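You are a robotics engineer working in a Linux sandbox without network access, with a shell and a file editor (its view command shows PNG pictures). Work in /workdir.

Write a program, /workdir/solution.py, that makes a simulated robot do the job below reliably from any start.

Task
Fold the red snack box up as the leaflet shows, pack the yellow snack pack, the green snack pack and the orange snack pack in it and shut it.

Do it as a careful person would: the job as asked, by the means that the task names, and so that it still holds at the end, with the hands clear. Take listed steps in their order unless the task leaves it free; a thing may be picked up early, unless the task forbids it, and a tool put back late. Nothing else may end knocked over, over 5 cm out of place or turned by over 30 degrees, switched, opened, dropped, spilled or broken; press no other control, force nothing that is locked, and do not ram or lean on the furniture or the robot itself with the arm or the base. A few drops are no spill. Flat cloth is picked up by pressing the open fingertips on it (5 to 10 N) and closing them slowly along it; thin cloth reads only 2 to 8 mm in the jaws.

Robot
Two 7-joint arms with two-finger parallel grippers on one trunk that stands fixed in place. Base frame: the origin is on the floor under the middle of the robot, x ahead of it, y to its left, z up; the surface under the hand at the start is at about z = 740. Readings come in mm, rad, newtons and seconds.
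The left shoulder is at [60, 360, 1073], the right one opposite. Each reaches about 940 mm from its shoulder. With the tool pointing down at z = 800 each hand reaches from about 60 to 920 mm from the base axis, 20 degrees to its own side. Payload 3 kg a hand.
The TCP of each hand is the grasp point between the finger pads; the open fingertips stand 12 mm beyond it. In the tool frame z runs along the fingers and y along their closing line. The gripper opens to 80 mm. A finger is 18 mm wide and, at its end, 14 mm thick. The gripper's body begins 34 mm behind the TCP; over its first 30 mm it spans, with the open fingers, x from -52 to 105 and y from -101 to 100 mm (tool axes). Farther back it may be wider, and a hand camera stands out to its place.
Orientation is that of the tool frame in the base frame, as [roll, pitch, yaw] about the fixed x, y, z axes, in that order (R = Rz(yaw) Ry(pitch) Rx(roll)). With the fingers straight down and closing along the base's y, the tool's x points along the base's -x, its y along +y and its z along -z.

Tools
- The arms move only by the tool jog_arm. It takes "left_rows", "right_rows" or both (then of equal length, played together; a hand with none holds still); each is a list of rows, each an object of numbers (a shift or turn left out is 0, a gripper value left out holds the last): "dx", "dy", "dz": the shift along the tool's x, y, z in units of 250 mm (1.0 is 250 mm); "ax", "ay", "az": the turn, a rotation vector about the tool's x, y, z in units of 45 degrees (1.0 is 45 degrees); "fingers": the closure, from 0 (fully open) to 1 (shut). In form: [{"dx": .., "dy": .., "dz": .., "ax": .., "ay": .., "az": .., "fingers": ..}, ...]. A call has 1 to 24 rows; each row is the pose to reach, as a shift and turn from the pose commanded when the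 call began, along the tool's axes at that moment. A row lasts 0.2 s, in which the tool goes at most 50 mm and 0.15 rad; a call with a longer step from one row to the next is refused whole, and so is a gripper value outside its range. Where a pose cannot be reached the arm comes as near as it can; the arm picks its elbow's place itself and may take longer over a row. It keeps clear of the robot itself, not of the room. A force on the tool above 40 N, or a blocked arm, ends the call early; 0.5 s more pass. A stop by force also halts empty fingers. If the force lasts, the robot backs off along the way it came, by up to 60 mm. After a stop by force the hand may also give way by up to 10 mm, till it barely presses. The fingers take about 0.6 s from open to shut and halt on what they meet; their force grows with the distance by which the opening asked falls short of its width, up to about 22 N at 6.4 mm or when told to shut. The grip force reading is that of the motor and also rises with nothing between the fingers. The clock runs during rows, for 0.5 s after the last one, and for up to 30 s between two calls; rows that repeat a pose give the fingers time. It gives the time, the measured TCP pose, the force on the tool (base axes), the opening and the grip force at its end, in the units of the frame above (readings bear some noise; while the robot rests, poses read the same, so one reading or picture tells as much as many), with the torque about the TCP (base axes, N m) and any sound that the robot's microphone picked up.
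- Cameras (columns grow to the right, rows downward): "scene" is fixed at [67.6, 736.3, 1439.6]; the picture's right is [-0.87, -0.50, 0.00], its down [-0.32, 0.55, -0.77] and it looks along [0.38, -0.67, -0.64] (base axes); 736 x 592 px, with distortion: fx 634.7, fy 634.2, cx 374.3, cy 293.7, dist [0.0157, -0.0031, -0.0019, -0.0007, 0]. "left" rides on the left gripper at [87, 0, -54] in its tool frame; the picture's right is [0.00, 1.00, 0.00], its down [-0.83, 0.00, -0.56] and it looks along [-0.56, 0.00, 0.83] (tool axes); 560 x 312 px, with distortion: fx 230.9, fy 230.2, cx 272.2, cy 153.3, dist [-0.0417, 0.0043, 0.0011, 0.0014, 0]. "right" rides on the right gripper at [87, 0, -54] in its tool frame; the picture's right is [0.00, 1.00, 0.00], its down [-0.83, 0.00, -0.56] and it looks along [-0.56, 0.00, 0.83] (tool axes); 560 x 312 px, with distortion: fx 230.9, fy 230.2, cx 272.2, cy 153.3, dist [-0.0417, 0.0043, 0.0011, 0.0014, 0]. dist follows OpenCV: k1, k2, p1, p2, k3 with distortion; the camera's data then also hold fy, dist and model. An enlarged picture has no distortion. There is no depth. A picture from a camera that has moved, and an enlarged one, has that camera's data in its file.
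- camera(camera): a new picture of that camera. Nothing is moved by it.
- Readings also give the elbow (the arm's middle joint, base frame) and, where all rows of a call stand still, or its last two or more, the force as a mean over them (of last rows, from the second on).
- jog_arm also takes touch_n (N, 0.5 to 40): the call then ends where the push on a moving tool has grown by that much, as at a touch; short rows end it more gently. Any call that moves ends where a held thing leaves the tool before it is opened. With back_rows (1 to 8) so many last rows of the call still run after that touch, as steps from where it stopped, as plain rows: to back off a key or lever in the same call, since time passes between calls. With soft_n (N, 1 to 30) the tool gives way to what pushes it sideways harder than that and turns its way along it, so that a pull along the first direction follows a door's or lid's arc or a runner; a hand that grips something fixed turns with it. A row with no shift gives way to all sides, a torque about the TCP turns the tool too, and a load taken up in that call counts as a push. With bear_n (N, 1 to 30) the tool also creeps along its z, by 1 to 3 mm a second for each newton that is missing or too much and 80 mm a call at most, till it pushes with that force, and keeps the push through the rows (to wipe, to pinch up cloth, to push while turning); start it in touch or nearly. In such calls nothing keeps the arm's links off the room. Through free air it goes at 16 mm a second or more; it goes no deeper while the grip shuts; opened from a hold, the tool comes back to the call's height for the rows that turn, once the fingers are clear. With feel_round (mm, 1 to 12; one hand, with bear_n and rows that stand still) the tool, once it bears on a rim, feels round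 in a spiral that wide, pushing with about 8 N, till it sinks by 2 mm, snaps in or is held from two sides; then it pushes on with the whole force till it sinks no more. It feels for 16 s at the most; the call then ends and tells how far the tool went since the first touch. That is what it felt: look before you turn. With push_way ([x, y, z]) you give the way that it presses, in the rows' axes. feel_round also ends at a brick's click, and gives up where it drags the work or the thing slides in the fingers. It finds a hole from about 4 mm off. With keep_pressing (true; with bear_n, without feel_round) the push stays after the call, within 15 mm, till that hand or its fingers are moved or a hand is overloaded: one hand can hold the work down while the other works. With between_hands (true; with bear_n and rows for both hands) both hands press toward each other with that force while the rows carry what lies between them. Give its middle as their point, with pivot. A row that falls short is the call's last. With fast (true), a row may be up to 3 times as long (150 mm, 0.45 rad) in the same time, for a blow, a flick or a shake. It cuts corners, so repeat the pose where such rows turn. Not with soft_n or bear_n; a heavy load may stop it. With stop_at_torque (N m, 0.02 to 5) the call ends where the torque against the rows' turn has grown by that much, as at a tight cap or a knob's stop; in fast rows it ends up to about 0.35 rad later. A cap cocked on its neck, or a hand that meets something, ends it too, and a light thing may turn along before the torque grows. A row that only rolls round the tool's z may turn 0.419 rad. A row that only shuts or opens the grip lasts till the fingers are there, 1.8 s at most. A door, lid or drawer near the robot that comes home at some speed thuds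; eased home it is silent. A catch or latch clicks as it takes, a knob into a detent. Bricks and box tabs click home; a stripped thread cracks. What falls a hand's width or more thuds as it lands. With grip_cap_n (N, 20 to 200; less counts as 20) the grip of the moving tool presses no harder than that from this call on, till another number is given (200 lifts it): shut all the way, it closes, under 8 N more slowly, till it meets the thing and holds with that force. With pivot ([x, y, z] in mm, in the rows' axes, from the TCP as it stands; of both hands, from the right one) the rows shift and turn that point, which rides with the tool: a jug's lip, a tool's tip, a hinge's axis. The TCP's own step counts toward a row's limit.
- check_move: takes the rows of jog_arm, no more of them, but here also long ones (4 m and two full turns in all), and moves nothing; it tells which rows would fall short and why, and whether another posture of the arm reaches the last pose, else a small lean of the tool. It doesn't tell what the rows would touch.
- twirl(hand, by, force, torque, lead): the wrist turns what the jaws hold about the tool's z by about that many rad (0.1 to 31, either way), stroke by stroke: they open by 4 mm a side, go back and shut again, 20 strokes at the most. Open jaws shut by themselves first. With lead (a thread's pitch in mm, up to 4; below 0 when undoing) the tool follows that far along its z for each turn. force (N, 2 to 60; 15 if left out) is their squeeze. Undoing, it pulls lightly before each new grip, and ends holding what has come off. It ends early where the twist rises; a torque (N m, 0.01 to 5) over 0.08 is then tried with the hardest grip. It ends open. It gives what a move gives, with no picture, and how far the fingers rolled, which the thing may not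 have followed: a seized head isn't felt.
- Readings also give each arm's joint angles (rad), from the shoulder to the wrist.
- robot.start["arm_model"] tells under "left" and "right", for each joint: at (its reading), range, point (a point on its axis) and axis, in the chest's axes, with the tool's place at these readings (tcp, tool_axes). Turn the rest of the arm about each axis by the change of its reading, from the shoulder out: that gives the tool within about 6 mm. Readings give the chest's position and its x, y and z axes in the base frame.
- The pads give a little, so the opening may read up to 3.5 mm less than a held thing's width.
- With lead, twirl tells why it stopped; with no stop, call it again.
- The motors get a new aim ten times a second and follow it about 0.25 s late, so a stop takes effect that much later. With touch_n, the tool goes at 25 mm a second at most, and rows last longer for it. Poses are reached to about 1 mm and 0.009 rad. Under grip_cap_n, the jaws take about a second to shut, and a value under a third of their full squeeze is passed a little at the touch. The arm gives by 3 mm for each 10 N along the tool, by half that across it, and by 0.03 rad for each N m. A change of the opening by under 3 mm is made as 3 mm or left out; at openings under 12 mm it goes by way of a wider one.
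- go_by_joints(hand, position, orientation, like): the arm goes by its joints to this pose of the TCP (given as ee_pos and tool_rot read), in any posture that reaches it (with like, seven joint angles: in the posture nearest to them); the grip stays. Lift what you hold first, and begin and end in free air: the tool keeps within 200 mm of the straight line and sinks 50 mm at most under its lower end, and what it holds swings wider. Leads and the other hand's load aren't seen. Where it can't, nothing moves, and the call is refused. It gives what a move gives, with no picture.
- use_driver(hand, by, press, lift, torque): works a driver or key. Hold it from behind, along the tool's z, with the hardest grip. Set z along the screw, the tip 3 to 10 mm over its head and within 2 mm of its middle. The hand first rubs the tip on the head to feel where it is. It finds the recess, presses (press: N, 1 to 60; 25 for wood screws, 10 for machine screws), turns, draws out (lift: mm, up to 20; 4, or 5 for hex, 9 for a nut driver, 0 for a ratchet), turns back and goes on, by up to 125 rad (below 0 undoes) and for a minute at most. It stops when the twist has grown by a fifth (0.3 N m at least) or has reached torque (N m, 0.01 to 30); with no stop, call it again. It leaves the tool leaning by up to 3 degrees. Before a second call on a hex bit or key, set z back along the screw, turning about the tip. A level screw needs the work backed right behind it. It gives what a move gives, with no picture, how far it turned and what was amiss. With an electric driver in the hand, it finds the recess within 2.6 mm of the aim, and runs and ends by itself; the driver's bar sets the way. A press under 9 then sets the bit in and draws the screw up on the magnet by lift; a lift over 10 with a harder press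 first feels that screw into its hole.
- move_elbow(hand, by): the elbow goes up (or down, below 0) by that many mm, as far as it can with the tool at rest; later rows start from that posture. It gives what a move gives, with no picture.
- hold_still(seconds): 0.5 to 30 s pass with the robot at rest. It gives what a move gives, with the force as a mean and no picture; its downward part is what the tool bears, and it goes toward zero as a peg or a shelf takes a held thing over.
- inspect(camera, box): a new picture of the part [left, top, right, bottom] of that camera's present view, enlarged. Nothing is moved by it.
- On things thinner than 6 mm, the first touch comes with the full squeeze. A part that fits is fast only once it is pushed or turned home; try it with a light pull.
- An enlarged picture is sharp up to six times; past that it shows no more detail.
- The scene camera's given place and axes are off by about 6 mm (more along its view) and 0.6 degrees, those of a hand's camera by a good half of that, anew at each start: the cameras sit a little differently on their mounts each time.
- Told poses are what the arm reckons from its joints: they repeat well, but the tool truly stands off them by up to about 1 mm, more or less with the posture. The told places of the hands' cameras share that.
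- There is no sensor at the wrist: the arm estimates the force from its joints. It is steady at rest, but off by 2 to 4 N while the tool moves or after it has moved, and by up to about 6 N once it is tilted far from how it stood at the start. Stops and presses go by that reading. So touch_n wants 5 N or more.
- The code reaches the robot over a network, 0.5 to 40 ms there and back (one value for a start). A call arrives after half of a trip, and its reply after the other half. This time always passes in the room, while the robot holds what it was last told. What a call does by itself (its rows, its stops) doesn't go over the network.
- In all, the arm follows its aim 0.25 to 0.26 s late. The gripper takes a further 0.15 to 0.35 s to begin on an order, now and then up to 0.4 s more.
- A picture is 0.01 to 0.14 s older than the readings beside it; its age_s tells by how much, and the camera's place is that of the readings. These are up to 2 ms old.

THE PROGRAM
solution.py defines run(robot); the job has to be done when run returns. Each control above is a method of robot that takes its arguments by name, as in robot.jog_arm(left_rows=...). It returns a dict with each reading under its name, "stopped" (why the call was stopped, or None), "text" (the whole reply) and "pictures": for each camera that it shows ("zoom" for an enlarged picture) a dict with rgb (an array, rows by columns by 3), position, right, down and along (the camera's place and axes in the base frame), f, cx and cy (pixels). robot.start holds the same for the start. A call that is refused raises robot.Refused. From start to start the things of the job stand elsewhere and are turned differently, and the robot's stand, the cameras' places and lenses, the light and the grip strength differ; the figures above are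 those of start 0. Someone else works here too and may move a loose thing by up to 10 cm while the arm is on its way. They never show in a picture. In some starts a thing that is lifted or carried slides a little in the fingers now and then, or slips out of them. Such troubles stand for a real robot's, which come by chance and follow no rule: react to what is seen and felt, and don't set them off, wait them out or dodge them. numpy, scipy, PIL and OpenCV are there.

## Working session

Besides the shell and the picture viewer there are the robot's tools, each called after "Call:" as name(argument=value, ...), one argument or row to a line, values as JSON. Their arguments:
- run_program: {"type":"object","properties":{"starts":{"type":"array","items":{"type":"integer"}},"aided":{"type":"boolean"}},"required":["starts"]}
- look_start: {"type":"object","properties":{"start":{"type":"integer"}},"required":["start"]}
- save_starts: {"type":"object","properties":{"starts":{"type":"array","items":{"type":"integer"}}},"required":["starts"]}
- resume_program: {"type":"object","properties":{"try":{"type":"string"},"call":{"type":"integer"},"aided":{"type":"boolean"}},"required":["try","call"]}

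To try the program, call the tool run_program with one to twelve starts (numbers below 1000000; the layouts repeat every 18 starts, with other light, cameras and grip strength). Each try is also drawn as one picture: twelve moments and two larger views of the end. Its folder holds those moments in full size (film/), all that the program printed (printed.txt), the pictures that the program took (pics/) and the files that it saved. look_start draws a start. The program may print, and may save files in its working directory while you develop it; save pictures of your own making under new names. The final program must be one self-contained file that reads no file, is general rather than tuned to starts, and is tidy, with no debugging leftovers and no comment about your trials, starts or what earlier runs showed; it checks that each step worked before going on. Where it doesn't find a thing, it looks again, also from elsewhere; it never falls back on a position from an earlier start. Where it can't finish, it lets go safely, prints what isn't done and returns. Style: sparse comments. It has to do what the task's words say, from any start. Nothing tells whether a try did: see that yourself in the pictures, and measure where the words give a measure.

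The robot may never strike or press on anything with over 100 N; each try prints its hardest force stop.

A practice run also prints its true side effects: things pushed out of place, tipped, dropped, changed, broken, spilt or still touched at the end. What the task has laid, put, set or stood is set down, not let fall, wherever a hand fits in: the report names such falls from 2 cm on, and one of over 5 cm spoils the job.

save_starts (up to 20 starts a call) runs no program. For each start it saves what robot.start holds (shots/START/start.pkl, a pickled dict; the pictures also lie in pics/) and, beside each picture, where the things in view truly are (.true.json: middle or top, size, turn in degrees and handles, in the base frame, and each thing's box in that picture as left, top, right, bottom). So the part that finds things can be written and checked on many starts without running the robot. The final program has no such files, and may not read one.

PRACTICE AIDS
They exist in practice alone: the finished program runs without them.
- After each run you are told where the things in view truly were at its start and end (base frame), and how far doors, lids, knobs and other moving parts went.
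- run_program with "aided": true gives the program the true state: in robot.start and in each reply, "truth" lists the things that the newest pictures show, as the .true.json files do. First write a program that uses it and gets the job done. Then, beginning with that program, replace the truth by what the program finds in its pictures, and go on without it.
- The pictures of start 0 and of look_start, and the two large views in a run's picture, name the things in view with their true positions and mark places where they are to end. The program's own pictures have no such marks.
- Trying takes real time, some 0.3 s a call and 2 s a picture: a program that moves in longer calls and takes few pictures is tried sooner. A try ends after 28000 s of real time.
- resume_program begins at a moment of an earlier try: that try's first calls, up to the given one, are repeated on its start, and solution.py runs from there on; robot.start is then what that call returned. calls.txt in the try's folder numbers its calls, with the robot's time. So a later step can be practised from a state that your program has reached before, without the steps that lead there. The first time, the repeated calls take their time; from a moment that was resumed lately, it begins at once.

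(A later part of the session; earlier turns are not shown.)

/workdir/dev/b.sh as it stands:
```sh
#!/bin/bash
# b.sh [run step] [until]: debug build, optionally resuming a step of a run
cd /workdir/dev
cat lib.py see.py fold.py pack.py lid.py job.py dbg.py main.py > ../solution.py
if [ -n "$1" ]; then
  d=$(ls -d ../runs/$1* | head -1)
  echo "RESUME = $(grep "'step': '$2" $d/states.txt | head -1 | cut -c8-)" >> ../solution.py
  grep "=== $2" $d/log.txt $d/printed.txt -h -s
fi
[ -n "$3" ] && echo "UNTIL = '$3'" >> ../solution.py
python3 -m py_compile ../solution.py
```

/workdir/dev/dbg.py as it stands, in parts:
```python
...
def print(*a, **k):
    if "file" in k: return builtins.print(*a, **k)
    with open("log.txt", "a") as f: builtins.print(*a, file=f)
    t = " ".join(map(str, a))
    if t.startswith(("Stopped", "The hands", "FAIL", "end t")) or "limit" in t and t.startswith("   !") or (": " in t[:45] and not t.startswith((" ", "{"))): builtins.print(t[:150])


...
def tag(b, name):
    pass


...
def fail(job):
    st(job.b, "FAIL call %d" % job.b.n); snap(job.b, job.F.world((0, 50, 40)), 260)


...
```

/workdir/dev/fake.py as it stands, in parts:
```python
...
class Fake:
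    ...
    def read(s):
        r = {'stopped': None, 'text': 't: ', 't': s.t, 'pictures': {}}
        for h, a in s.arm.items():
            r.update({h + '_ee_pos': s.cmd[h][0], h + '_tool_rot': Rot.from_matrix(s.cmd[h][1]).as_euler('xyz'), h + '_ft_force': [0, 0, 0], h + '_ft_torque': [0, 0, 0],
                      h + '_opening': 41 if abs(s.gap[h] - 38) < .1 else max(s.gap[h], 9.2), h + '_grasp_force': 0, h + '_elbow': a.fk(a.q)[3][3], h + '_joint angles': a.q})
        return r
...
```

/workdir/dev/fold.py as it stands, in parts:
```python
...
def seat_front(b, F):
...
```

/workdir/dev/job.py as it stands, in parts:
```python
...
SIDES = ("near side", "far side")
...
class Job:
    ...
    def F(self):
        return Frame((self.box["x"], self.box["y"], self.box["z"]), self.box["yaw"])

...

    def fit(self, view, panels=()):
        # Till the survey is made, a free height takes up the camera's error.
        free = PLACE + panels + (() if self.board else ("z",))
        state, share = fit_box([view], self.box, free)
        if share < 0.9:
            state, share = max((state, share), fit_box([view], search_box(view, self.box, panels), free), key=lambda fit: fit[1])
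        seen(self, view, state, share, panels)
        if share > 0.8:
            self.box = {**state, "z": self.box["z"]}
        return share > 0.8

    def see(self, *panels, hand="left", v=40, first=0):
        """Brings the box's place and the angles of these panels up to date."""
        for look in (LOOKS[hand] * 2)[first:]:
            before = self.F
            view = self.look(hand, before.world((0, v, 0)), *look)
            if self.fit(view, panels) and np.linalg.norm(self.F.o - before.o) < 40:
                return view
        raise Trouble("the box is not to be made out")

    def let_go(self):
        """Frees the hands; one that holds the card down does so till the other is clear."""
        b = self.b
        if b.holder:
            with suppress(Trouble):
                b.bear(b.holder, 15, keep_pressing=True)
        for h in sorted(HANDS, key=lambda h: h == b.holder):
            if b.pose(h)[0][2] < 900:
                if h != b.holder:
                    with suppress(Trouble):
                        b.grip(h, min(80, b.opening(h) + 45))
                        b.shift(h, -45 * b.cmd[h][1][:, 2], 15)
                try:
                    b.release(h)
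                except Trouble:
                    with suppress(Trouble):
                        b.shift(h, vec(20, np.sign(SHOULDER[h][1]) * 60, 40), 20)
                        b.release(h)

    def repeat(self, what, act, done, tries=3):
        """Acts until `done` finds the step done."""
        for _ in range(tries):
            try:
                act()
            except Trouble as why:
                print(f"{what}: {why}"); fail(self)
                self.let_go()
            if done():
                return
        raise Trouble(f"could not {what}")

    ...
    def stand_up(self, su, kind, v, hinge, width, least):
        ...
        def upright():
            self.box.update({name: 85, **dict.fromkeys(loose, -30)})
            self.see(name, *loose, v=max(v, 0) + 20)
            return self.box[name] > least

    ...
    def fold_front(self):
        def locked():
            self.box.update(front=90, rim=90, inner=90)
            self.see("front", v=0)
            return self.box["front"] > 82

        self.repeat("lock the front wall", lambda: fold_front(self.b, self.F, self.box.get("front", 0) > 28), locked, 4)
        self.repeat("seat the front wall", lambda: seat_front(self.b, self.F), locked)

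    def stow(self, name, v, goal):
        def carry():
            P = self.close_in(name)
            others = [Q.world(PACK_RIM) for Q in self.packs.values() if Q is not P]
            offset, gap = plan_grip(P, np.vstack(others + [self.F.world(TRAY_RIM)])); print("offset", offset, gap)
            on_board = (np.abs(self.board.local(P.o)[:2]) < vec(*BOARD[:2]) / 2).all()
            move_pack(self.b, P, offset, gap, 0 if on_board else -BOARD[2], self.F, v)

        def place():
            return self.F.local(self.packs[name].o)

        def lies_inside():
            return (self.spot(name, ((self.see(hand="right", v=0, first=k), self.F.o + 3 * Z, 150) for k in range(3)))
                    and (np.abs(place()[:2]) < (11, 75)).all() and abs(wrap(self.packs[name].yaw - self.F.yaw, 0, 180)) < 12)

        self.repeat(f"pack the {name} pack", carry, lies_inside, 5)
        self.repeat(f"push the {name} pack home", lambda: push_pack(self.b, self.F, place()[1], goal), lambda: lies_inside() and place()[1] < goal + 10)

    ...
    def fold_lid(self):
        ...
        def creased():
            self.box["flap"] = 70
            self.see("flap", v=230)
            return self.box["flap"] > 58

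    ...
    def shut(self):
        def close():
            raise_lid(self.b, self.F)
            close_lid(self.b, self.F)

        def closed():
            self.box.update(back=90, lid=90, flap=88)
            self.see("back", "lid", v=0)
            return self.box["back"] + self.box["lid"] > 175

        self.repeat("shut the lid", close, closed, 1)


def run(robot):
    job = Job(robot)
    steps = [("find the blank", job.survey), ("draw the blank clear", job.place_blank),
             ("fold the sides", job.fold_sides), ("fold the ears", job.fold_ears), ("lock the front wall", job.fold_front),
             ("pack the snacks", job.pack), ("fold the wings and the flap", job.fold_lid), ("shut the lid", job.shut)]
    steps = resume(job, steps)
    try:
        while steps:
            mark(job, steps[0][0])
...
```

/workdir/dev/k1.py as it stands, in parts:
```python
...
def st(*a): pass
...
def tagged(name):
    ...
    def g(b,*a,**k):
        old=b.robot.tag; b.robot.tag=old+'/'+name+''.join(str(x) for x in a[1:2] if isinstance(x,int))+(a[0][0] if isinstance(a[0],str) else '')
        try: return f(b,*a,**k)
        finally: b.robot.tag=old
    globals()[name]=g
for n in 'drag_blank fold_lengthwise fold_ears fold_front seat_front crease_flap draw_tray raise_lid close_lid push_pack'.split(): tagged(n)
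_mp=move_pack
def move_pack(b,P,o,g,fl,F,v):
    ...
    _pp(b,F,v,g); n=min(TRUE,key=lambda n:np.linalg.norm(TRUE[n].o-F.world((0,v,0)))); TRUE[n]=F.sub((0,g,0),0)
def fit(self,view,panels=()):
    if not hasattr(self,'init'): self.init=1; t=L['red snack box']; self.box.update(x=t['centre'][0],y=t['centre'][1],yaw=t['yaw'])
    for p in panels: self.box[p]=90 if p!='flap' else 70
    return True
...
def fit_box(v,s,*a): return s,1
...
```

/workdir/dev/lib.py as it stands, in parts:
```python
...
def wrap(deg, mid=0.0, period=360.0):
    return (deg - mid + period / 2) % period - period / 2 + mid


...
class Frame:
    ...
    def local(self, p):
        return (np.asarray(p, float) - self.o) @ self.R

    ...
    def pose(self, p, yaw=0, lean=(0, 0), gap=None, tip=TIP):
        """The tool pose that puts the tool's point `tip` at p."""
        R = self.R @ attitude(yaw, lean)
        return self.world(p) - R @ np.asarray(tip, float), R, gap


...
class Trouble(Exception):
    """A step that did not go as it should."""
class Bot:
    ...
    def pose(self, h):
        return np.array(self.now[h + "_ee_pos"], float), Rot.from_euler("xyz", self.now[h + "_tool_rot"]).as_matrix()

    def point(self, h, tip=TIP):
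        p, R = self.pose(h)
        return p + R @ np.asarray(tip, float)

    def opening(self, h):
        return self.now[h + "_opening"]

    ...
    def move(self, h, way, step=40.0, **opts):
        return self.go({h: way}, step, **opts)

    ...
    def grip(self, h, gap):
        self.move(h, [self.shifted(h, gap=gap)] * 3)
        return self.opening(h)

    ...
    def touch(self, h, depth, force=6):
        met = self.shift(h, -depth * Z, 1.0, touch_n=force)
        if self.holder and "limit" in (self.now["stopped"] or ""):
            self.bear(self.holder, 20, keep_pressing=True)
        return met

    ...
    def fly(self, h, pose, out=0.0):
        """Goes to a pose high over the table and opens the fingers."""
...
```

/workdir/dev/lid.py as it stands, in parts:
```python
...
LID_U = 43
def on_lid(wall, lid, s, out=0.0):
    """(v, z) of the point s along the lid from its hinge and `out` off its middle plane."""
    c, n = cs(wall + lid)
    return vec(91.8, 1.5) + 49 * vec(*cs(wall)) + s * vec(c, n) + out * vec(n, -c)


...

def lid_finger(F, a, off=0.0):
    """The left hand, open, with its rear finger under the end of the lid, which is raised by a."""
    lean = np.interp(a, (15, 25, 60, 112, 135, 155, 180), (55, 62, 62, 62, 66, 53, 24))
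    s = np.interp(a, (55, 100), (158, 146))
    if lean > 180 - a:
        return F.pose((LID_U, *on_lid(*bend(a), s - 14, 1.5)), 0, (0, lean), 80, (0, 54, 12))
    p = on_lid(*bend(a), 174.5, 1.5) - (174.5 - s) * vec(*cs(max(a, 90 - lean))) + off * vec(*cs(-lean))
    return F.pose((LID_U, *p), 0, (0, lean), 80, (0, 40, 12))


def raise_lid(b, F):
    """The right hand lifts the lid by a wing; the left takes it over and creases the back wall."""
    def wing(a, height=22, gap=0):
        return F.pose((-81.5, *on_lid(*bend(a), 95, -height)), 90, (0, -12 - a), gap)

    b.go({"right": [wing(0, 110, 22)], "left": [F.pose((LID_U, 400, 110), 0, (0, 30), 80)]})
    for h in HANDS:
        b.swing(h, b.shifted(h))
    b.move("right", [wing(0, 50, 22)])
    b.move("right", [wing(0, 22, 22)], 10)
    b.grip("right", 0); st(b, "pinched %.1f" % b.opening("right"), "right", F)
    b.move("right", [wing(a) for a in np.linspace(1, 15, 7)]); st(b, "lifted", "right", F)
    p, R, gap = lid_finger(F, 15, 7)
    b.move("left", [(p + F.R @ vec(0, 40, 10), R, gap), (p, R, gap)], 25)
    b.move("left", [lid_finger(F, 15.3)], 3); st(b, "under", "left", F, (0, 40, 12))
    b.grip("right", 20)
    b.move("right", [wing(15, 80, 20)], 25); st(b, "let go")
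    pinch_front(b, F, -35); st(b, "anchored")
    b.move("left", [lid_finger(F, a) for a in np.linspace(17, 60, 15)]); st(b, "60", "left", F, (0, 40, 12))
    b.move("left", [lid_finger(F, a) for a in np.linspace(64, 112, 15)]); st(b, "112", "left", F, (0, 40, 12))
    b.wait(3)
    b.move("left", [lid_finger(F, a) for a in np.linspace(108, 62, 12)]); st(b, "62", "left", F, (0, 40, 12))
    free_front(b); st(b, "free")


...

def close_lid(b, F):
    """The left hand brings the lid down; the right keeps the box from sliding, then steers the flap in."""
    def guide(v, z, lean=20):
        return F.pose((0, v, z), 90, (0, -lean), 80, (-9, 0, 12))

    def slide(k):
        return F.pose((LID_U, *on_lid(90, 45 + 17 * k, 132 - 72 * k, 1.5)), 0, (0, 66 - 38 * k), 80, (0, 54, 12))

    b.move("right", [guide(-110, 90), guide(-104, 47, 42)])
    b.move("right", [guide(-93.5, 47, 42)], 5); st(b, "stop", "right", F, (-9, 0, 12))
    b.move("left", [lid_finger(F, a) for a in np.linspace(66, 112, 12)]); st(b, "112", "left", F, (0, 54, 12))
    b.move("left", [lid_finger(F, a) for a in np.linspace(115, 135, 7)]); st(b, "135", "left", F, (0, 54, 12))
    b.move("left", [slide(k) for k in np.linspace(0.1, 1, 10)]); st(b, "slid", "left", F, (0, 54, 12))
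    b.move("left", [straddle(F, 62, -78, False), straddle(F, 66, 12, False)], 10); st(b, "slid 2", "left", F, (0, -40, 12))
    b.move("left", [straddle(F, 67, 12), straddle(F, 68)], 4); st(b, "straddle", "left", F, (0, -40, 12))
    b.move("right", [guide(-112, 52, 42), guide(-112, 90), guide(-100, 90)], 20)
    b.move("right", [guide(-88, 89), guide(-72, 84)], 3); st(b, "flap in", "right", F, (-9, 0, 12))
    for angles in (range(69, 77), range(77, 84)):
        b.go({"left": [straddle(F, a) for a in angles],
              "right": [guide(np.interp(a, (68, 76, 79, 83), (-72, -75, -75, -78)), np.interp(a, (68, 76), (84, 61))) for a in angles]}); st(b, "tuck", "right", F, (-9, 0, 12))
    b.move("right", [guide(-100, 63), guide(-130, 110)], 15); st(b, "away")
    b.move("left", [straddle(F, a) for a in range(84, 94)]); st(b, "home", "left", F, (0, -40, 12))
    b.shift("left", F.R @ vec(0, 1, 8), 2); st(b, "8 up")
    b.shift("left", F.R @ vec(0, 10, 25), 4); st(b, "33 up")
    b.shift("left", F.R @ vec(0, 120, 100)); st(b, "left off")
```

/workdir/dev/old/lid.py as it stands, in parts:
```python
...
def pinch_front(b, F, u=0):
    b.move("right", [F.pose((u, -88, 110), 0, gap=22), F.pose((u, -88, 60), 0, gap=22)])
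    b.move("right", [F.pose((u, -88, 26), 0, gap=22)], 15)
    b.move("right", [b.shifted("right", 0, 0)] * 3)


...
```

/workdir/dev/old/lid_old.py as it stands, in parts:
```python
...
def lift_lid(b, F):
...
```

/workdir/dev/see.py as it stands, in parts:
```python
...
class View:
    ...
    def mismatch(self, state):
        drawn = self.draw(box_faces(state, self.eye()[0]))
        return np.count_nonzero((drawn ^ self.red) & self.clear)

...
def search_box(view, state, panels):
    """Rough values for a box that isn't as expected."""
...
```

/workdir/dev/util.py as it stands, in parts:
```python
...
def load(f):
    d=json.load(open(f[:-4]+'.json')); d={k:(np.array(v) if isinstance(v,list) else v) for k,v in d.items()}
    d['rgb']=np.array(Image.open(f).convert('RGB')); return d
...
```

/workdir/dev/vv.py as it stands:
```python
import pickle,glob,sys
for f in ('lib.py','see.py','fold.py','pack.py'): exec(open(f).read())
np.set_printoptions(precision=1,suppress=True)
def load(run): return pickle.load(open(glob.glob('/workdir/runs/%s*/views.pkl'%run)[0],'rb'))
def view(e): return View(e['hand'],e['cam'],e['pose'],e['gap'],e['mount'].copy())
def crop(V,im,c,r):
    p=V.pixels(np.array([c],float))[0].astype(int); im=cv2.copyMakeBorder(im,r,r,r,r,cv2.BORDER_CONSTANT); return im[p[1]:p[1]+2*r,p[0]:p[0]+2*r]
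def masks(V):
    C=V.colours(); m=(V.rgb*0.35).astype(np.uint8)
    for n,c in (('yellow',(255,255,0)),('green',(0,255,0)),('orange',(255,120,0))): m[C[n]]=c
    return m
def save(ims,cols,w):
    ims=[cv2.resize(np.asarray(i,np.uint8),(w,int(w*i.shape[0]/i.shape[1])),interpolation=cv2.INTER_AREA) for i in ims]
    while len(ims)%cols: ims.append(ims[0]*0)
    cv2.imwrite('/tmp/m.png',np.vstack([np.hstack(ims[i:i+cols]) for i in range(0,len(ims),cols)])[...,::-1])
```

```bash
cd /workdir/dev; sed -n '/=== lock the front/,/=== pack/p' ../runs/064_start12/log.txt | cut -c1-200; echo; sed -n '/=== pack/,/=== fold the wings/p' ../runs/064_start11/log.txt | cut -c1-170; grep -A14 "^3[12][0-9]\.\| 31[0-9]\.\| 32[0-9]\." ../runs/064_start12/calls.txt | head -20 | cut -c1-200
```

```text
=== lock the front wall call 144 t=308
   ! t=325.1 stopped in row 7 (right hand): the force on the tool passed its limit at 40 N  L[ 1.6 -1.6  1. ] R[-0.1  1.5  1.4]
lock the front wall: stopped in row 7 (right hand): the force on the tool passed its limit at 40 N (the readings are from after the stop); the commanded pose is now the measured one
FAIL call 151 t=325 box 404,116,753 y-1 t0 
   ! t=327.6 stopped in row 1 (left hand): the force on the tool passed its limit at 40 N  L[1.3 0.7 0. ] R[0.4 0.5 0.2]
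SEE#16 l share 0.81 at 406.5 138.3 -1.4 err 0.5 0.3 -0.4 FW=96(0)
seat t=354 [-45.7 -82.7  47. ] F[-2.8 -2.9 14.8] gap 0.0/29N box 406,138,753 y-1 t0 
seat t=361 [ 46.4 -82.8  47.3] F[-2.4 -2.2 15.7] gap 0.0/29N box 407,138,753 y-1 t0 
SEE#17 l share 0.85 at 407.2 137.7 -1.2 err 1.2 -0.3 -0.2 FW=1(0)
seat t=382 [-46.7 -83.   47. ] F[-1.2 -2.6 16.6] gap 0.0/30N box 407,138,753 y-1 t0 
seat t=389 [ 45.8 -82.9  47. ] F[-2.  -1.8 16.4] gap 0.0/30N box 407,138,753 y-1 t0 
SEE#18 l share 0.86 at 408.0 137.6 -1.1 err 1.0 -0.4 -0.1 FW=1(0)
seat t=409 [-44.8 -82.   47.1] F[-3.4 -2.8 14. ] gap 0.0/31N box 407,138,753 y-1 t0 
seat t=416 [ 47.  -82.7  47.2] F[-3.1 -3.  13.7] gap 0.0/31N box 408,138,753 y-1 t0 
SEE#19 l share 0.84 at 408.6 137.6 -0.9 err 0.6 0.6 0.1 FW=102(0)
=== pack the snacks call 203 t=426

=== pack the snacks call 192 t=398
PACKS#18 y [ 137. -350.] err [1. 0.] -1 | g [  48. -306.] err [0. 1.] -0 | o [ -56. -355.] err [1. 3.] -0
pinched 9.4 t=409 [  0.3 -87.1  27.8] F[0.1 1.3 2.4] gap 9.4/39N box 403,179,754 y-1 t0 
drawn t=413 box 392,151,754 y0 t0 
SEE#19 l share 0.98 at 391.7 151.8 -0.2 err -0.3 0.8 -0.2 
PACKS#20 g [  52. -280.] err [-3.  2.] 2 | o [ -50. -328.] err [1. 3.] -0 | y [ 141. -327.] err [-1. -0.] 0
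offset 0 72
down t=431 [ 0.5  0.  -0.1] F[ 1.4 -0.3  4.9] gap 72.0/0N box 392,151,754 y0 t0 
grip 40.8 15N t=434 [0.6 0.  2.9] F[1.8 0.8 1.6] gap 40.8/15N box 392,151,754 y0 t0 
set t=448 [ 126.8 -291.8   19.3] F[1.5 2.5 3.2] gap 37.8/0N box 392,151,754 y0 t0  bw~-0
pack the yellow pack: stopped in row 5 (right hand): the held thing left the tool; the commanded pose is now the measured one
FAIL call 217 t=448 box 392,151,754 y0 t0  bw~-0
SEE#21 r share 0.99 at 391.3 152.0 -0.4 err -0.7 1.0 -0.4 
PACKS#21 g [  53. -280.] err [-2.  2.] 3 | o [ -49. -328.] err [1. 3.] -0
SEE#22 r share 0.99 at 391.5 152.4 -0.4 err -0.5 1.4 -0.4 
PACKS#22 g [  53. -280.] err [-2.  2.] 3 | o [ -49. -329.] err [1. 3.] -0
SEE#23 r share 0.99 at 390.3 151.5 -0.5 err -1.7 0.5 -0.5 
PACKS#23 g [  55. -279.] err [-2.  2.] 3 | o [ -47. -328.] err [1. 3.] -0
PACKS#24 g [  56. -281.] err [0. 0.] -0 | o [ -87. -337.] err [-38.  -6.] 51 | y [ 158. -313.] err [2. 2.] 0
PACKS#25 g [  52. -279.] err [-4.  2.] 3 | o [ -22. -328.] err [26.  3.] 57 | y [ 154. -315.] err [-1.  0.] 0
offset 0 72
down t=470 [ 0.7  0.4 -0.2] F[0.4 1.6 4.3] gap 71.8/0N box 392,151,754 y0 t0  bw~-0
grip 40.8 15N t=472 [0.4 0.1 3.4] F[1.2 2.1 3.6] gap 40.8/15N box 392,151,754 y0 t0  bw~-0
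over 40.8 t=477 [-1.4 26.5 17. ] F[1.8 1.7 0.6] gap 40.8/15N box 392,151,754 y0 t0 
set t=480 [-1.2 25.8  6.4] F[2.9 1.5 1.6] gap 40.8/14N box 392,152,753 y0 t0 
SEE#26 r share 0.99 at 391.3 152.0 -0.4 err -0.7 0.0 -0.4 
PACKS#26 g [  51. -280.] err [-4.  2.] 3 | o [ -24. -328.] err [26.  3.] 57 | y [-3. 28.] err [-1.  3.] 0
pushed t=497 [ 0.2 -4.1 10.6] F[1.9 0.2 1.6] gap 0.0/31N box 392,145,753 y0 t0 
SEE#27 r share 0.99 at 391.1 145.3 -0.4 err -0.9 0.3 -0.4 
PACKS#27 g [  51. -273.] err [-4.  2.] 3 | o [ -23. -322.] err [26.  3.] 57 | y [ -3. -34.] err [-1.  1.] 0
PACKS#28 o [ -47. -320.] err [3. 5.] -1 | y [ -3. -34.] err [-1.  1.] 0 | g [  54. -274.] err [-1.  1.] 0
offset 0 54
down t=511 [-0.  -0.9 -0.1] F[1.5 0.7 6.2] gap 53.8/0N box 392,145,753 y0 t0  bw~-0
grip 40.8 18N t=513 [-0.2 -0.7  1.9] F[2.  1.9 2.2] gap 40.8/18N box 392,145,753 y0 t0  bw~-0
over 40.8 t=517 [ 0.6 26.6 17.6] F[1.6 1.4 1.8] gap 40.8/18N box 392,145,753 y0 t0 
set t=521 [ 1.1 26.3  5.1] F[ 1.8 -0.2  2.2] gap 40.8/18N box 392,145,753 y0 t0 
SEE#29 r share 0.99 at 391.0 145.3 -0.4 err -1.0 0.3 -0.4 
PACKS#29 o [ -46. -320.] err [3. 5.] -1 | y [ -3. -34.] err [-0.  1.] -1 | g [-1. 28.] err [-1.  2.] 1
pushed t=537 [ 0.6 39.4 10.3] F[3.1 1.6 1.5] gap 0.0/30N box 392,145,753 y0 t0 
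SEE#30 r share 0.99 at 391.1 144.8 -0.5 err -0.9 -0.2 -0.5 
PACKS#30 o [ -46. -319.] err [3. 5.] -1 | y [ -3. -33.] err [-1.  6.] -1 | g [-1.  4.] err [-1.  2.] 0
PACKS#31 y [ -3. -33.] err [-1.  6.] -1 | g [-1.  4.] err [-1.  2.] 0 | o [ -48. -323.] err [2. 2.] -0
offset 0 72
   ! t=551.7 stopped in row 12 (right hand): the force on the tool passed its limit at 40 N  L[-1.6  0.6 -0.9] R[0.1 1.5 3. ]
down t=552 [ 0.1  0.5 -0.1] F[0.1 1.5 3. ] gap 71.8/0N box 392,145,753 y0 t0  bw~-0
grip 40.8 15N t=554 [-0.2  0.1  3.9] F[ 1.1 -0.7  1.9] gap 40.8/15N box 392,145,753 y0 t0  bw~-0
set t=569 [ -28.4 -171.5   19.8] F[2.  1.1 1.2] gap 38.1/0N box 392,145,753 y0 t0 
pack the orange pack: stopped in row 10 (right hand): the held thing left the tool; the commanded pose is now the measured one
FAIL call 283 t=569 box 392,145,753 y0 t0 
SEE#32 r share 0.99 at 391.0 144.7 -0.5 err -1.0 -0.3 -0.5 
PACKS#32 y [ -1. -32.] err [1. 8.] 0 | g [-0.  4.] err [0. 1.] 0
SEE#33 r share 0.99 at 391.3 145.4 -0.5 err -0.7 0.4 -0.5 
PACKS#33 y [ -2. -31.] err [ 0. 10.] 0 | g [-0.  3.] err [0. 1.] 0
SEE#34 r share 0.99 at 390.5 144.3 -0.5 err -1.5 -0.7 -0.5 
PACKS#34 y [  3. -17.] err [ 5. 22.] -17 | g [0. 2.] err [-0. -0.] 0
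PACKS#35 y [ -1. -21.] err [-0. 18.] 0 | g [0. 2.] err [-0. -0.] 0 | o [ -33. -216.] err [0. 1.] -0
PACKS#36 y [ -1. -21.] err [-0. 18.] 0 | g [0. 2.] err [-0. -0.] 0 | o [ -64. -230.] err [-31. -12.] 2
PACKS#37 y [ -1. -21.] err [-0. 18.] 0 | g [0. 2.] err [-0. -0.] 0 | o [ -32. -217.] err [0. 0.] 0
offset 0 72
down t=595 [ 0.3  0.4 -0.3] F[ 0.3 -0.5  6.5] gap 71.8/0N box 392,145,753 y0 t0  bw~-0
grip 41.1 19N t=598 [0.3 0.2 1.7] F[ 1.  -0.7  0.5] gap 41.1/19N box 392,145,753 y0 t0  bw~-0
over 41.1 t=602 [-0.3 60.6 18.8] F[1.4 0.1 3.7] gap 41.1/19N box 392,145,753 y0 t0 
set t=606 [ 0.2 60.8  4.7] F[2.8 2.9 1.5] gap 41.1/19N box 392,145,753 y0 t0 
SEE#38 r share 0.99 at 391.1 144.8 -0.4 err -0.9 -0.2 -0.4 
PACKS#38 y [ -2. -21.] err [-0. 22.] 0 | g [0. 1.] err [0. 2.] 0 | o [-2. 63.] err [-0.  3.] 1
pushed t=622 [ 0.1 82.9 10.3] F[ 1.3 -0.5  1.5] gap 0.0/27N box 392,144,753 y0 t0 
SEE#39 r share 0.99 at 391.2 144.5 -0.5 err -0.8 0.5 -0.5 
PACKS#39 y [ -2. -21.] err [-0. 22.] 0 | g [-0.  1.] err [0. 3.] 0 | o [-2. 49.] err [-0.  3.] 1
=== fold the wings and the flap call 320 t=628
145 312.3 s go_by_joints
146 313.6 s jog_arm
147 315.9 s jog_arm
148 317.4 s jog_arm
149 321.1 s jog_arm
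150 323.3 s jog_arm
151 325.1 s jog_arm
152 325.1 s inspect
153 326.6 s jog_arm
154 327.6 s jog_arm
155 329.4 s jog_arm
156 330.5 s jog_arm
157 332.1 s jog_arm
158 334.6 s go_by_joints
159 336.2 s jog_arm
160 337.5 s jog_arm
161 341.9 s go_by_joints
162 341.9 s camera
163 345.7 s go_by_joints
164 349.2 s jog_arm
```

```bash
cd /workdir/dev && sed -n '1,/=== fold the sides/p' ../runs/063_start2/log.txt | cut -c1-170; grep -B3 "=== lock the front" ../runs/064_start12/log.txt | cut -c1-150; cat > s1.py <<'E'
import pickle,glob,sys,collections,numpy as np
S=collections.defaultdict(list)
for d in sorted(sum((glob.glob('/workdir/runs/%s*/views.pkl'%a) for a in sys.argv[1:]),[])):
    L=pickle.load(open(d,'rb')); last={}
    for k,e in enumerate(L):
        if 'share' in e: S[e['stage'],e['hand'],tuple(p for p in e['panels'])[:1]].append((round(e['share'],2),d.split('/')[-2][1:].replace('_start','/')+'#%d'%k))
        for n,t in e['truth'].items():
            if 'centre' in t and n in('yellow','green','orange','box','leaflet','board'):
                c=np.array(t['centre'][:2])
                if n in last and np.linalg.norm(c-last[n])>12 and (n!='box' and e['stage']!='pack the snacks' or n=='box' and e['stage'] not in('draw the blank clear','fold the wings and the flap')): print(d.split('/')[-2],k,e['stage'],n,last[n],c)
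                last[n]=c
for k,v in S.items():
    v.sort(); print(k,len(v),'median',v[len(v)//2][0],v[:4])
E
python3 s1.py 055 063 064
```

```text
=== find the blank call 0 t=0
SEE#0 l share 1.00 at 451.6 277.9 -6.1 err 4.6 2.9 -1.1 
SEE#1 l share 1.00 at 449.7 277.9 -6.1 err 2.7 2.9 -1.1 
landed 752.3 t=11 [450.5 278.  755.3] F[ 0. -1.  0.] gap 80.0/0N box 447,275,753 y-5 t0 
SEE#8 r share 0.99 at 446.6 275.1 -5.4 err -0.4 0.1 -0.4 
{'left': array([-3.9, -0.9, -1.6,  0.4,  0.3, -0.7]), 'right': array([-1.5, -5.8, -2.2, -0.4,  0.3, -0.1])}
board [486.6 207.1 752.3] 0.0 ([490.0, 208.0, 746.0], -90.0)
=== draw the blank clear call 24 t=35
PACKS#9 y [ 183. -324.] err [ 2. -0.] 0 | g [  78. -361.] err [1. 0.] 0 | o [ -54. -362.] err [-1.  0.] 1
goal [416.6 224.4 752.3] 0.0
SEE#10 l share 1.00 at 446.6 274.9 -5.4 err -0.4 -0.1 -0.4 
dragged t=54 [417.6 255.1 755.1] F[ 0.2  5.8 16.1] gap 80.0/0N box 420,237,753 y-4 t0 
SEE#11 l share 0.98 at 418.8 237.0 -3.6 err -0.2 -0.0 0.4 
=== fold the sides call 37 t=58
nudged t=297 box 404,115,754 y-1 t0 
SEE#15 l share 0.97 at 404.7 114.9 -1.1 err 0.7 -0.1 -0.1 nS=93(92) fS=91(91)
EARS nFE=89(90) nBE=89(89) fFE=89(89) fBE=89(89)
=== lock the front wall call 144 t=308
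055_start0 35 fold the wings and the flap yellow [372.  45.] [ 369. -121.]
055_start0 35 fold the wings and the flap green [379.  87.] [374. -79.]
055_start0 35 fold the wings and the flap orange [379. 132.] [370. -33.]
055_start0 39 fold the wings and the flap yellow [ 372. -120.] [ 448. -119.]
055_start0 39 fold the wings and the flap green [377. -78.] [452. -77.]
055_start0 39 fold the wings and the flap orange [373. -32.] [448. -32.]
055_start17 21 pack the snacks box [479. 271.] [471. 183.]
055_start17 33 fold the wings and the flap yellow [467. 135.] [ 468. -122.]
055_start17 33 fold the wings and the flap green [468. 177.] [469. -80.]
055_start17 33 fold the wings and the flap orange [468. 225.] [469. -32.]
055_start5 13 fold the sides box [580. 153.] [561. 156.]
063_start2 19 pack the snacks box [423. 238.] [417. 151.]
063_start2 47 fold the wings and the flap yellow [416. 105.] [418. -98.]
063_start2 47 fold the wings and the flap green [417. 147.] [419. -56.]
063_start2 47 fold the wings and the flap orange [415. 193.] [417. -11.]
063_start3 20 pack the snacks box [395. 213.] [383. 153.]
063_start3 32 fold the wings and the flap yellow [383. 102.] [360. -99.]
063_start3 32 fold the wings and the flap green [379. 144.] [357. -57.]
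063_start3 32 fold the wings and the flap orange [380. 190.] [358. -10.]
063_start3 36 fold the wings and the flap yellow [362. -96.] [440. -97.]
063_start3 36 fold the wings and the flap green [359. -54.] [436. -55.]
063_start3 36 fold the wings and the flap orange [360.  -8.] [437.  -8.]
063_start6 28 fold the wings and the flap yellow [483.  47.] [ 470. -123.]
063_start6 28 fold the wings and the flap green [482.  89.] [467. -81.]
063_start6 28 fold the wings and the flap orange [482. 135.] [467. -34.]
063_start7 31 fold the wings and the flap yellow [400. 112.] [ 375. -123.]
063_start7 31 fold the wings and the flap green [400. 154.] [375. -81.]
063_start7 31 fold the wings and the flap orange [401. 200.] [375. -36.]
063_start7 35 fold the wings and the flap yellow [ 378. -122.] [ 454. -121.]
063_start7 35 fold the wings and the flap green [378. -80.] [453. -79.]
063_start7 35 fold the wings and the flap orange [378. -34.] [453. -34.]
064_start1 29 fold the wings and the flap yellow [395.  88.] [ 368. -123.]
064_start1 29 fold the wings and the flap green [394. 131.] [367. -80.]
064_start1 29 fold the wings and the flap orange [396. 177.] [368. -34.]
064_start1 33 fold the wings and the flap yellow [ 371. -121.] [ 447. -120.]
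064_start1 33 fold the wings and the flap green [370. -78.] [445. -78.]
064_start1 33 fold the wings and the flap orange [371. -32.] [446. -32.]
064_start10 22 pack the snacks box [394. 179.] [387. 150.]
064_start10 32 fold the wings and the flap yellow [387. 102.] [ 367. -123.]
064_start10 32 fold the wings and the flap green [385. 144.] [365. -81.]
064_start10 32 fold the wings and the flap orange [388. 191.] [368. -34.]
064_start10 36 fold the wings and the flap yellow [ 371. -121.] [ 446. -122.]
064_start10 36 fold the wings and the flap green [369. -79.] [444. -80.]
064_start10 36 fold the wings and the flap orange [372. -32.] [446. -33.]
064_start11 19 pack the snacks box [403. 177.] [392. 151.]
064_start11 40 fold the wings and the flap yellow [389. 101.] [ 373. -122.]
064_start11 40 fold the wings and the flap green [391. 143.] [375. -80.]
064_start11 40 fold the wings and the flap orange [390. 190.] [373. -33.]
064_start11 44 fold the wings and the flap yellow [ 376. -121.] [ 452. -119.]
064_start11 44 fold the wings and the flap green [378. -78.] [454. -77.]
064_start11 44 fold the wings and the flap orange [376. -32.] [452. -30.]
064_start12 16 lock the front wall box [404. 115.] [406. 138.]
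064_start8 21 pack the snacks box [423. 207.] [417. 151.]
064_start8 36 fold the wings and the flap yellow [419. 102.] [ 421. -123.]
064_start8 36 fold the wings and the flap green [414. 144.] [415. -81.]
064_start8 36 fold the wings and the flap orange [416. 192.] [418. -33.]
064_start9 29 fold the wings and the flap yellow [400.  94.] [ 376. -127.]
064_start9 29 fold the wings and the flap green [401. 141.] [376. -80.]
064_start9 29 fold the wings and the flap orange [403. 188.] [377. -32.]
064_start9 33 fold the wings and the flap yellow [ 379. -124.] [ 455. -124.]
064_start9 33 fold the wings and the flap green [379. -77.] [455. -77.]
064_start9 33 fold the wings and the flap orange [380. -30.] [456. -30.]
('find the blank', 'left', ()) 41 median 1.0 [(0.48, '63/1#3'), (0.49, '63/1#6'), (0.5, '55/3#1'), (0.52, '63/3#1')]
('find the blank', 'right', ()) 15 median 1.0 [(0.99, '63/2#8'), (1.0, '55/0#8'), (1.0, '55/17#8'), (1.0, '55/3#9')]
('draw the blank clear', 'left', ()) 38 median 1.0 [(0.91, '55/17#11'), (0.91, '55/17#12'), (0.95, '55/0#13'), (0.95, '64/8#13')]
('fold the sides', 'left', ('near side',)) 14 median 0.95 [(0.9, '63/6#12'), (0.91, '55/17#13'), (0.91, '63/2#12'), (0.93, '64/1#13')]
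('fold the sides', 'left', ('far side',)) 15 median 0.91 [(0.89, '64/1#14'), (0.9, '55/17#14'), (0.9, '63/2#13'), (0.9, '63/6#13')]
('fold the ears', 'left', ('near side',)) 28 median 0.97 [(0.91, '63/2#14'), (0.92, '55/17#15'), (0.93, '63/5#14'), (0.97, '55/17#16')]
('lock the front wall', 'left', ('front',)) 33 median 0.98 [(0.81, '64/12#16'), (0.83, '63/2#16'), (0.83, '63/2#17'), (0.84, '64/12#19')]
('pack the snacks', 'right', ()) 119 median 0.99 [(0.78, '63/2#21'), (0.79, '63/2#25'), (0.79, '63/2#37'), (0.79, '63/2#43')]
('fold the wings and the flap', 'left', ()) 21 median 0.98 [(0.83, '63/2#47'), (0.85, '64/12#29'), (0.85, '64/12#30'), (0.85, '64/12#31')]
('fold the wings and the flap', 'left', ('near wing',)) 11 median 1.0 [(0.84, '63/2#48'), (0.99, '63/7#32'), (0.99, '64/1#30'), (0.99, '64/10#33')]
('fold the wings and the flap', 'left', ('far wing',)) 11 median 1.0 [(0.84, '63/2#49'), (0.99, '55/17#35'), (0.99, '64/8#38'), (0.99, '64/9#31')]
('fold the wings and the flap', 'left', ('flap',)) 11 median 1.0 [(0.84, '63/2#50'), (0.99, '63/7#34'), (0.99, '64/1#32'), (0.99, '64/8#39')]
('shut the lid', 'left', ('back',)) 16 median 1.0 [(0.71, '63/2#53'), (0.71, '63/2#56'), (0.72, '63/2#54'), (0.73, '63/2#51')]
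('pack the snacks', 'left', ()) 6 median 0.98 [(0.83, '63/2#19'), (0.93, '55/17#21'), (0.97, '64/10#22'), (0.98, '64/11#19')]
```

```bash
cd /workdir/dev && cp lid.py old/lid_c9.py && cp job.py old/job_c10a.py && python3 - <<'E'
def sub(f,a,b):
    s=open(f).read(); assert s.count(a)==1,(f,a,s.count(a)); open(f,'w').write(s.replace(a,b))
sub('lid.py','''def raise_lid(b, F):
    """The right hand lifts the lid by a wing; the left takes it over and creases the back wall."""
''','''def lift_lid(b, F, start):
    """The right hand lifts the lid by a wing, so that the left gets a finger under it."""
''')
sub('lid.py','''[wing(0, 110, 22)], "left": [F.pose((LID_U, 400, 110), 0, (0, 30), 80)]})''','''[wing(start, 110, 22)], "left": [F.pose((LID_U, 400, 110 + 4 * start), 0, (0, 30), 80)]})''')
sub('lid.py','''    b.move("right", [wing(0, 50, 22)])
    b.move("right", [wing(0, 22, 22)], 10)
    b.grip("right", 0); st(b, "pinched %.1f" % b.opening("right"), "right", F)
    b.move("right", [wing(a) for a in np.linspace(1, 15, 7)]); st(b, "lifted", "right", F)
''','''    b.move("right", [wing(start, 50, 22)])
    b.move("right", [wing(start, 22, 22)], 10)
    b.grip("right", 0); st(b, "pinched %.1f" % b.opening("right"), "right", F)
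    b.move("right", [wing(a) for a in np.linspace(start, 15, 8)[1:]]); st(b, "lifted %.1f" % b.opening("right"), "right", F)
    if not 1.2 < b.opening("right") < 5:
        raise Trouble("the wing isn't between the fingers")
''')
sub('lid.py','''    pinch_front(b, F, -35); st(b, "anchored")
    b.move("left", [lid_finger(F, a) for a in np.linspace(17, 60, 15)]); st(b, "60", "left", F, (0, 40, 12))
    b.move("left", [lid_finger(F, a) for a in np.linspace(64, 112, 15)]); st(b, "112", "left", F, (0, 40, 12))
''','''

def reach_lid(b, F, a):
    """Brings the left hand behind a lid that stands up by more than a."""
    p, R, gap = lid_finger(F, a)
    b.fly("left", F.pose((LID_U, 400, 280), 0, (0, 30)))
    b.move("left", [(p - 70 * R[:, 2] + 50 * Z, R, gap), (p - 70 * R[:, 2], R, gap)])
    b.move("left", [(p, R, gap)], 12); st(b, "reached %.0f" % a, "left", F, (0, 40, 12))


def crease_back(b, F, start):
    pinch_front(b, F, -35); st(b, "anchored")
    b.move("left", [lid_finger(F, a) for a in np.arange(start + 2, 62, 3)]); st(b, "60", "left", F, (0, 40, 12))
    b.move("left", [lid_finger(F, a) for a in np.linspace(64, 112, 15)]); st(b, "112", "left", F, (0, 40, 12))
''')
sub('lid.py','def close_lid(b, F):','def close_lid(b, F, start):')
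sub('lid.py','''    b.move("left", [lid_finger(F, a) for a in np.linspace(66, 112, 12)]); st(b, "112", "left", F, (0, 54, 12))
    b.move("left", [lid_finger(F, a) for a in np.linspace(115, 135, 7)]); st(b, "135", "left", F, (0, 54, 12))
''','''    b.move("left", [lid_finger(F, a) for a in np.linspace(start, 135, 20)]); st(b, "135", "left", F, (0, 54, 12))
''')
sub('lid.py','''def lid_finger(''','''def raised(state):
    """By how much the lid's end is raised about the back wall's hinge."""
    v, z = on_lid(state.get("back", 0), state.get("lid", 0), 173) - (91.8, 1.5)
    return max(0, wrap(np.degrees(np.arctan2(z, v)), 90))


def lid_finger(''')
sub('job.py','''        def close():
            raise_lid(self.b, self.F)
            close_lid(self.b, self.F)

        def closed():
            self.box.update(back=90, lid=90, flap=88)
            self.see("back", "lid", v=0)
            return self.box["back"] + self.box["lid"] > 175

        self.repeat("shut the lid", close, closed, 1)
''','''        def close():
            a = raised(self.box)
            if a < 20:
                lift_lid(self.b, self.F, a)
                a = 15
            else:
                a = min(a - 4, 135)
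                reach_lid(self.b, self.F, a)
            if a < 58:
                crease_back(self.b, self.F, a)
                a = 64
            close_lid(self.b, self.F, a)

        def closed():
            self.box.update(back=88, lid=92, flap=88)
            self.see("back", "lid", "flap", v=0, first=1, or_else=((0, 0, 70), (30, 5, 70), (45, 45, 70), (85, 50, 70)))
            return self.box["back"] + self.box["lid"] > 175

        self.repeat("shut the lid", close, closed, 4)
''')
sub('job.py','''    def fit(self, view, panels=()):
''','''    def fit(self, view, panels=(), or_else=()):
''')
sub('job.py','''        state, share = fit_box([view], self.box, free)
        if share < 0.9:
            state, share = max((state, share), fit_box([view], search_box(view, self.box, panels), free), key=lambda fit: fit[1])
''','''        fits = [fit_box([view], {**self.box, **dict(zip(panels, angles))}, free) for angles in ((), *or_else)]
        if max(share for _, share in fits) < 0.88:
            fits += [fit_box([view], search_box(view, state, panels), free) for state, _ in fits]
        state, share = min(fits, key=lambda fit: view.mismatch(fit[0]))
''')
sub('job.py','''    def see(self, *panels, hand="left", v=40, first=0):
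        """Brings the box's place and the angles of these panels up to date."""''','''    def see(self, *panels, hand="left", v=40, first=0, or_else=()):
        """Brings the box's place and the angles of these panels up to date; or_else lists other angles to expect."""''')
sub('job.py','if self.fit(view, panels) and','if self.fit(view, panels, or_else) and')
sub('job.py','''self.see(name, *loose, v=max(v, 0) + 20)''','''self.see(name, *loose, v=max(v, 0) + 20, or_else=[(0, 0, 0)])''')
sub('job.py','''self.see("flap", v=230)''','''self.see("flap", v=230, or_else=[(0,)])''')
sub('job.py','''            self.see("front", v=0)
            return self.box["front"] > 82

        self.repeat("lock the front wall", lambda: fold_front(self.b, self.F, self.box.get("front", 0) > 28), locked, 4)
        self.repeat("seat the front wall", lambda: seat_front(self.b, self.F), locked)
''','''            self.see("front", "rim", "inner", v=0, or_else=((0, 0, 0), (45, 50, 40)))
            return self.box["front"] > 82 and self.box["rim"] + self.box["inner"] > 150

        def lock():
            if self.box.get("front", 0) < 82:
                fold_front(self.b, self.F, self.box.get("front", 0) > 28)
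            if locked():
                seat_front(self.b, self.F)

        self.repeat("lock the front wall", lock, locked, 5, whole=True)
''')
sub('job.py','''    def repeat(self, what, act, done, tries=3):
        """Acts until `done` finds the step done."""
        for _ in range(tries):
            try:
                act()
            except Trouble as why:
                print(f"{what}: {why}"); fail(self)
                self.let_go()
            if done():
                return
''','''    def repeat(self, what, act, done, tries=3, whole=False):
        """Acts until `done` finds the step done. With `whole`, one that got done by a mishap is done over once."""
        for left in reversed(range(tries)):
            mishap = False
            try:
                act()
            except Trouble as why:
                print(f"{what}: {why}"); fail(self)
                self.let_go()
                mishap = True
            if done():
                if not (mishap and whole and left):
                    return
                whole = False
''')
sub('job.py','''                        b.grip(h, min(80, b.opening(h) + 45))
''','''                        if b.opening(h) > 1.2:
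                            b.grip(h, min(80, b.opening(h) + 45))
''')
sub('job.py','carry, lies_inside, 5)','carry, lies_inside, 6, whole=True)')
sub('pack.py','''    finally:
        b.touch(h, F.local(b.point(h))[2] - 2); st(b, "set", h, F)
''','''    finally:
        if b.opening(h) > 39.3:
            b.touch(h, F.local(b.point(h))[2] - 2); st(b, "set", h, F)
''')
sub('k1.py','raise_lid close_lid','lift_lid crease_back reach_lid close_lid')
sub('k1.py','def fit(self,view,panels=()):','def fit(self,view,panels=(),o=()):')
sub('fake.py',"max(s.gap[h], 9.2)","3 if 'lift_lid' in s.tag else max(s.gap[h], 9.2)")
E
grep -h "^pinched [0-5]\.\|^lifted" ../runs/06[34]*/log.txt | cut -c1-120 | head -6
cat > v15.py <<'E'
# refit logged looks with the present Job.fit
from vv import *
import time
for f in ('lid.py','job.py'): exec(open(f).read())
R=[]
def seen(j,v,state,share,panels): R.append((state,share))
NM={'front':'front wall','rim':'wall top','inner':'inner wall','back':'back wall','lid':'lid','flap':'lid flap','near side':'left side','far side':'right side','near wing':'left lid wing','far wing':'right lid wing'}
for run in sys.argv[1:]:
    out=[]
    for k,e in enumerate(load(run)):
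        p=e.get('panels')
        if not p or p==SIDES: continue
        alt=((0,0,0),)
        if p[0]=='front': p=('front','rim','inner'); alt=((0,0,0),(45,50,40))
        if p[0]=='back': p=('back','lid','flap'); alt=((0,0,70),(30,5,70),(45,45,70),(85,50,70))
        j=Job.__new__(Job); j.box=dict(e['before']); j.board=1; t=time.process_time(); j.fit(view(e),p,alt); s,sh=R[-1]
        out.append('#%d %.2f %.1fs '%(k,sh,time.process_time()-t)+','.join('%.0f(%.0f)'%(s[n],e['truth'].get(NM[n],{}).get('now',-1)) for n in p if n in NM))
    print(run,' | '.join(out))
E
python3 v15.py 064_start12 063_start7 063_start2 064_start1 055_start17 064_start8
```

```text
pinched 2.8 t=831 [-82.  235.8  24.1] F[-0.8 -0.1  0.6] gap 2.8/29N box 421,-55,753 y0 t0 nW=90
lifted t=832 [-81.7 226.3  54.1] F[0.6 0.6 0. ] gap 2.8/29N box 422,-55,754 y0 t0 BW=7 LID=8
pinched 3.0 t=792 [-82.  236.1  23.8] F[-0.6 -1.  -1.7] gap 3.0/23N box 440,-53,753 y0 t0 nW=90
lifted t=794 [-82.3 226.1  54. ] F[-0.2  0.  -2.5] gap 3.0/23N box 440,-53,754 y0 t0 BW=8 LID=7
pinched 2.9 t=735 [-81.5 235.8  23. ] F[-0.2 -1.7  1.8] gap 2.9/33N box 473,-78,753 y0 t0 nW=90
lifted t=737 [-81.5 226.8  52.9] F[-0.6 -1.  -0.5] gap 2.9/33N box 474,-78,753 y0 t0 BW=7 LID=8
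064_start12 #12 0.94 0.5s 92(92) | #13 0.92 0.4s 90(90) | #16 0.97 0.6s 2(0),1(0),-3(0) | #17 0.97 0.6s 1(0),1(0),-3(0) | #18 0.97 0.6s 1(0),2(0),-4(0) | #19 0.97 0.6s 1(0),1(0),-3(0)
063_start7 #13 0.99 0.4s -72(92) | #14 0.90 0.4s 90(90) | #17 0.97 0.5s 3(1),21(16),-8(1) | #18 0.96 0.7s 86(90),156(80),-139(99) | #19 0.99 0.7s 88(89),89(86),90(93) | #32 0.99 0.3s 93(93) | #33 1.00 0.3s 95(95) | #34 0.99 0.3s 72(73) | #36 1.00 1.3s 88(88),92(95),88(85)
063_start2 #12 0.91 0.3s 92(91) | #13 0.90 0.4s 90(90) | #16 0.83 2.8s 88(90),89(81),90(98) | #17 0.83 2.8s 88(89),90(88),90(92) | #48 0.84 1.4s 94(93) | #49 0.84 1.4s 94(94) | #50 0.84 1.4s 74(74) | #51 0.72 5.0s 88(88),94(94),88(85) | #52 0.74 5.0s 87(88),110(94),58(85) | #53 0.78 5.2s 104(88),72(94),88(85) | #54 0.72 5.0s 88(88),92(94),88(85) | #55 0.73 1.3s 88(88),91(94),88(85) | #56 0.78 5.1s 104(88),72(94),88(85)
064_start1 #13 1.00 0.4s -72(92) | #14 0.89 0.4s 90(90) | #17 0.98 0.5s 89(90),90(81),89(98) | #18 0.99 0.6s 89(89),90(87),90(92) | #30 0.99 0.3s 94(93) | #31 1.00 0.3s 96(95) | #32 0.99 0.3s 71(73) | #34 1.00 1.0s 88(88),92(95),88(85)
055_start17 #13 0.98 0.3s -70(91) | #14 0.90 0.3s 90(90) | #17 0.96 0.6s 88(90),91(80),90(98) | #18 0.98 0.5s 88(89),91(94),90(85) | #34 1.00 0.3s 93(93) | #35 0.99 0.4s 96(95) | #36 1.00 0.3s 72(73) | #37 0.99 1.1s 88(88),91(95),88(85)
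064_start8 #14 0.97 0.4s 92(91) | #15 0.97 0.4s 90(90) | #18 0.99 0.6s 89(90),89(80),90(99) | #19 0.99 0.6s 89(89),88(88),89(91) | #37 1.00 0.3s 94(93) | #38 0.99 0.3s 95(94) | #39 0.99 0.3s 71(73) | #40 1.00 1.1s 88(88),92(94),88(86)
```

```bash
cd /workdir/dev && python3 - <<'E'
def sub(f,a,b):
    s=open(f).read(); assert s.count(a)==1,(f,a,s.count(a)); open(f,'w').write(s.replace(a,b))
sub('job.py','''        state, share = min(fits, key=lambda fit: view.mismatch(fit[0]))
''','''        fits[1:] = [fit for fit in fits[1:] if all(-15 < fit[0][name] < 135 or "ear" in name for name in panels)]
        state, share = min(fits, key=lambda fit: view.mismatch(fit[0]) + 2000 * (fit is not fits[0])); DBG(view, fits)
''')
sub('v15.py',"R=[]\n","R=[]; D=[]\ndef DBG(v,f): D.append([v.mismatch(x[0])-v.mismatch(f[0][0]) for x in f[1:]])\n")
sub('v15.py',"'#%d %.2f %.1fs '%(k,sh,time.process_time()-t)","'#%d %.2f %s '%(k,sh,min(D[-1],default=''))")
E
python3 v15.py 064_start12 063_start7 064_start1 055_start17 064_start8 063_start5; sed -i 's/; DBG(view, fits)//' job.py
```

```text
064_start12 #12 0.94 75 92(92) | #13 0.92  90(90) | #16 0.97 -42320 2(0),1(0),-3(0) | #17 0.97 -74256 1(0),1(0),-3(0) | #18 0.97 -75037 1(0),2(0),-4(0) | #19 0.97 -75571 1(0),1(0),-3(0)
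063_start7 #13 0.95 -38 92(92) | #14 0.90  90(90) | #17 0.97 -81769 3(1),21(16),-8(1) | #18 0.99 259 88(90),88(80),90(99) | #19 0.99 288 88(89),89(86),90(93) | #32 0.99 802 93(93) | #33 1.00  95(95) | #34 0.99  72(73) | #36 1.00 1857 88(88),92(95),88(85)
064_start1 #13 0.93 -202 92(92) | #14 0.89  90(90) | #17 0.98 936 89(90),90(81),89(98) | #18 0.99 226 89(89),90(87),90(92) | #30 0.99 703 94(93) | #31 1.00  96(95) | #32 0.99  71(73) | #34 1.00 62 88(88),92(95),88(85)
055_start17 #13 0.91 -39 92(91) | #14 0.90  90(90) | #17 0.96 213 88(90),91(80),90(98) | #18 0.98 870 88(89),91(94),90(85) | #34 1.00 873 93(93) | #35 0.99  96(95) | #36 1.00  72(73) | #37 0.99 2057 88(88),91(95),88(85)
064_start8 #14 0.97 415 92(91) | #15 0.97  90(90) | #18 0.99 208 89(90),89(80),90(99) | #19 0.99 349 89(89),88(88),89(91) | #37 1.00 787 94(93) | #38 0.99  95(94) | #39 0.99  71(73) | #40 1.00 414 88(88),92(94),88(86)
063_start5 #12 0.98 399 91(91) | #13 0.98  89(89) | #16 0.98 130 89(90),87(80),90(99) | #17 0.99 238 88(89),90(86),90(93)
```

```bash
cd /workdir/dev && cat >> dbg.py <<'E'


FAULTS = []
_st = st
def st(b, tag, *a):
    _st(b, tag, *a)
    if FAULTS and tag.startswith(FAULTS[0]):
        raise Trouble("injected at " + FAULTS.pop(0))
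E
python3 k1.py 1 | cut -c1-200; ./b.sh 064_start1 'shut the lid' && echo "FAULTS[:] = ['free', 'straddle', 'tuck']" >> ../solution.py; ls ../runs | grep 064
```

```text
1 t=785 goal [388. 147. 752.] 0.0 [fold-sides/fold_lengthwise1: L swing -0] [fold-ears/fold_earsr: R q7 0]
=== shut the lid call 369 t=772
064_start1
064_start10
064_start11
064_start12
064_start8
064_start9
```

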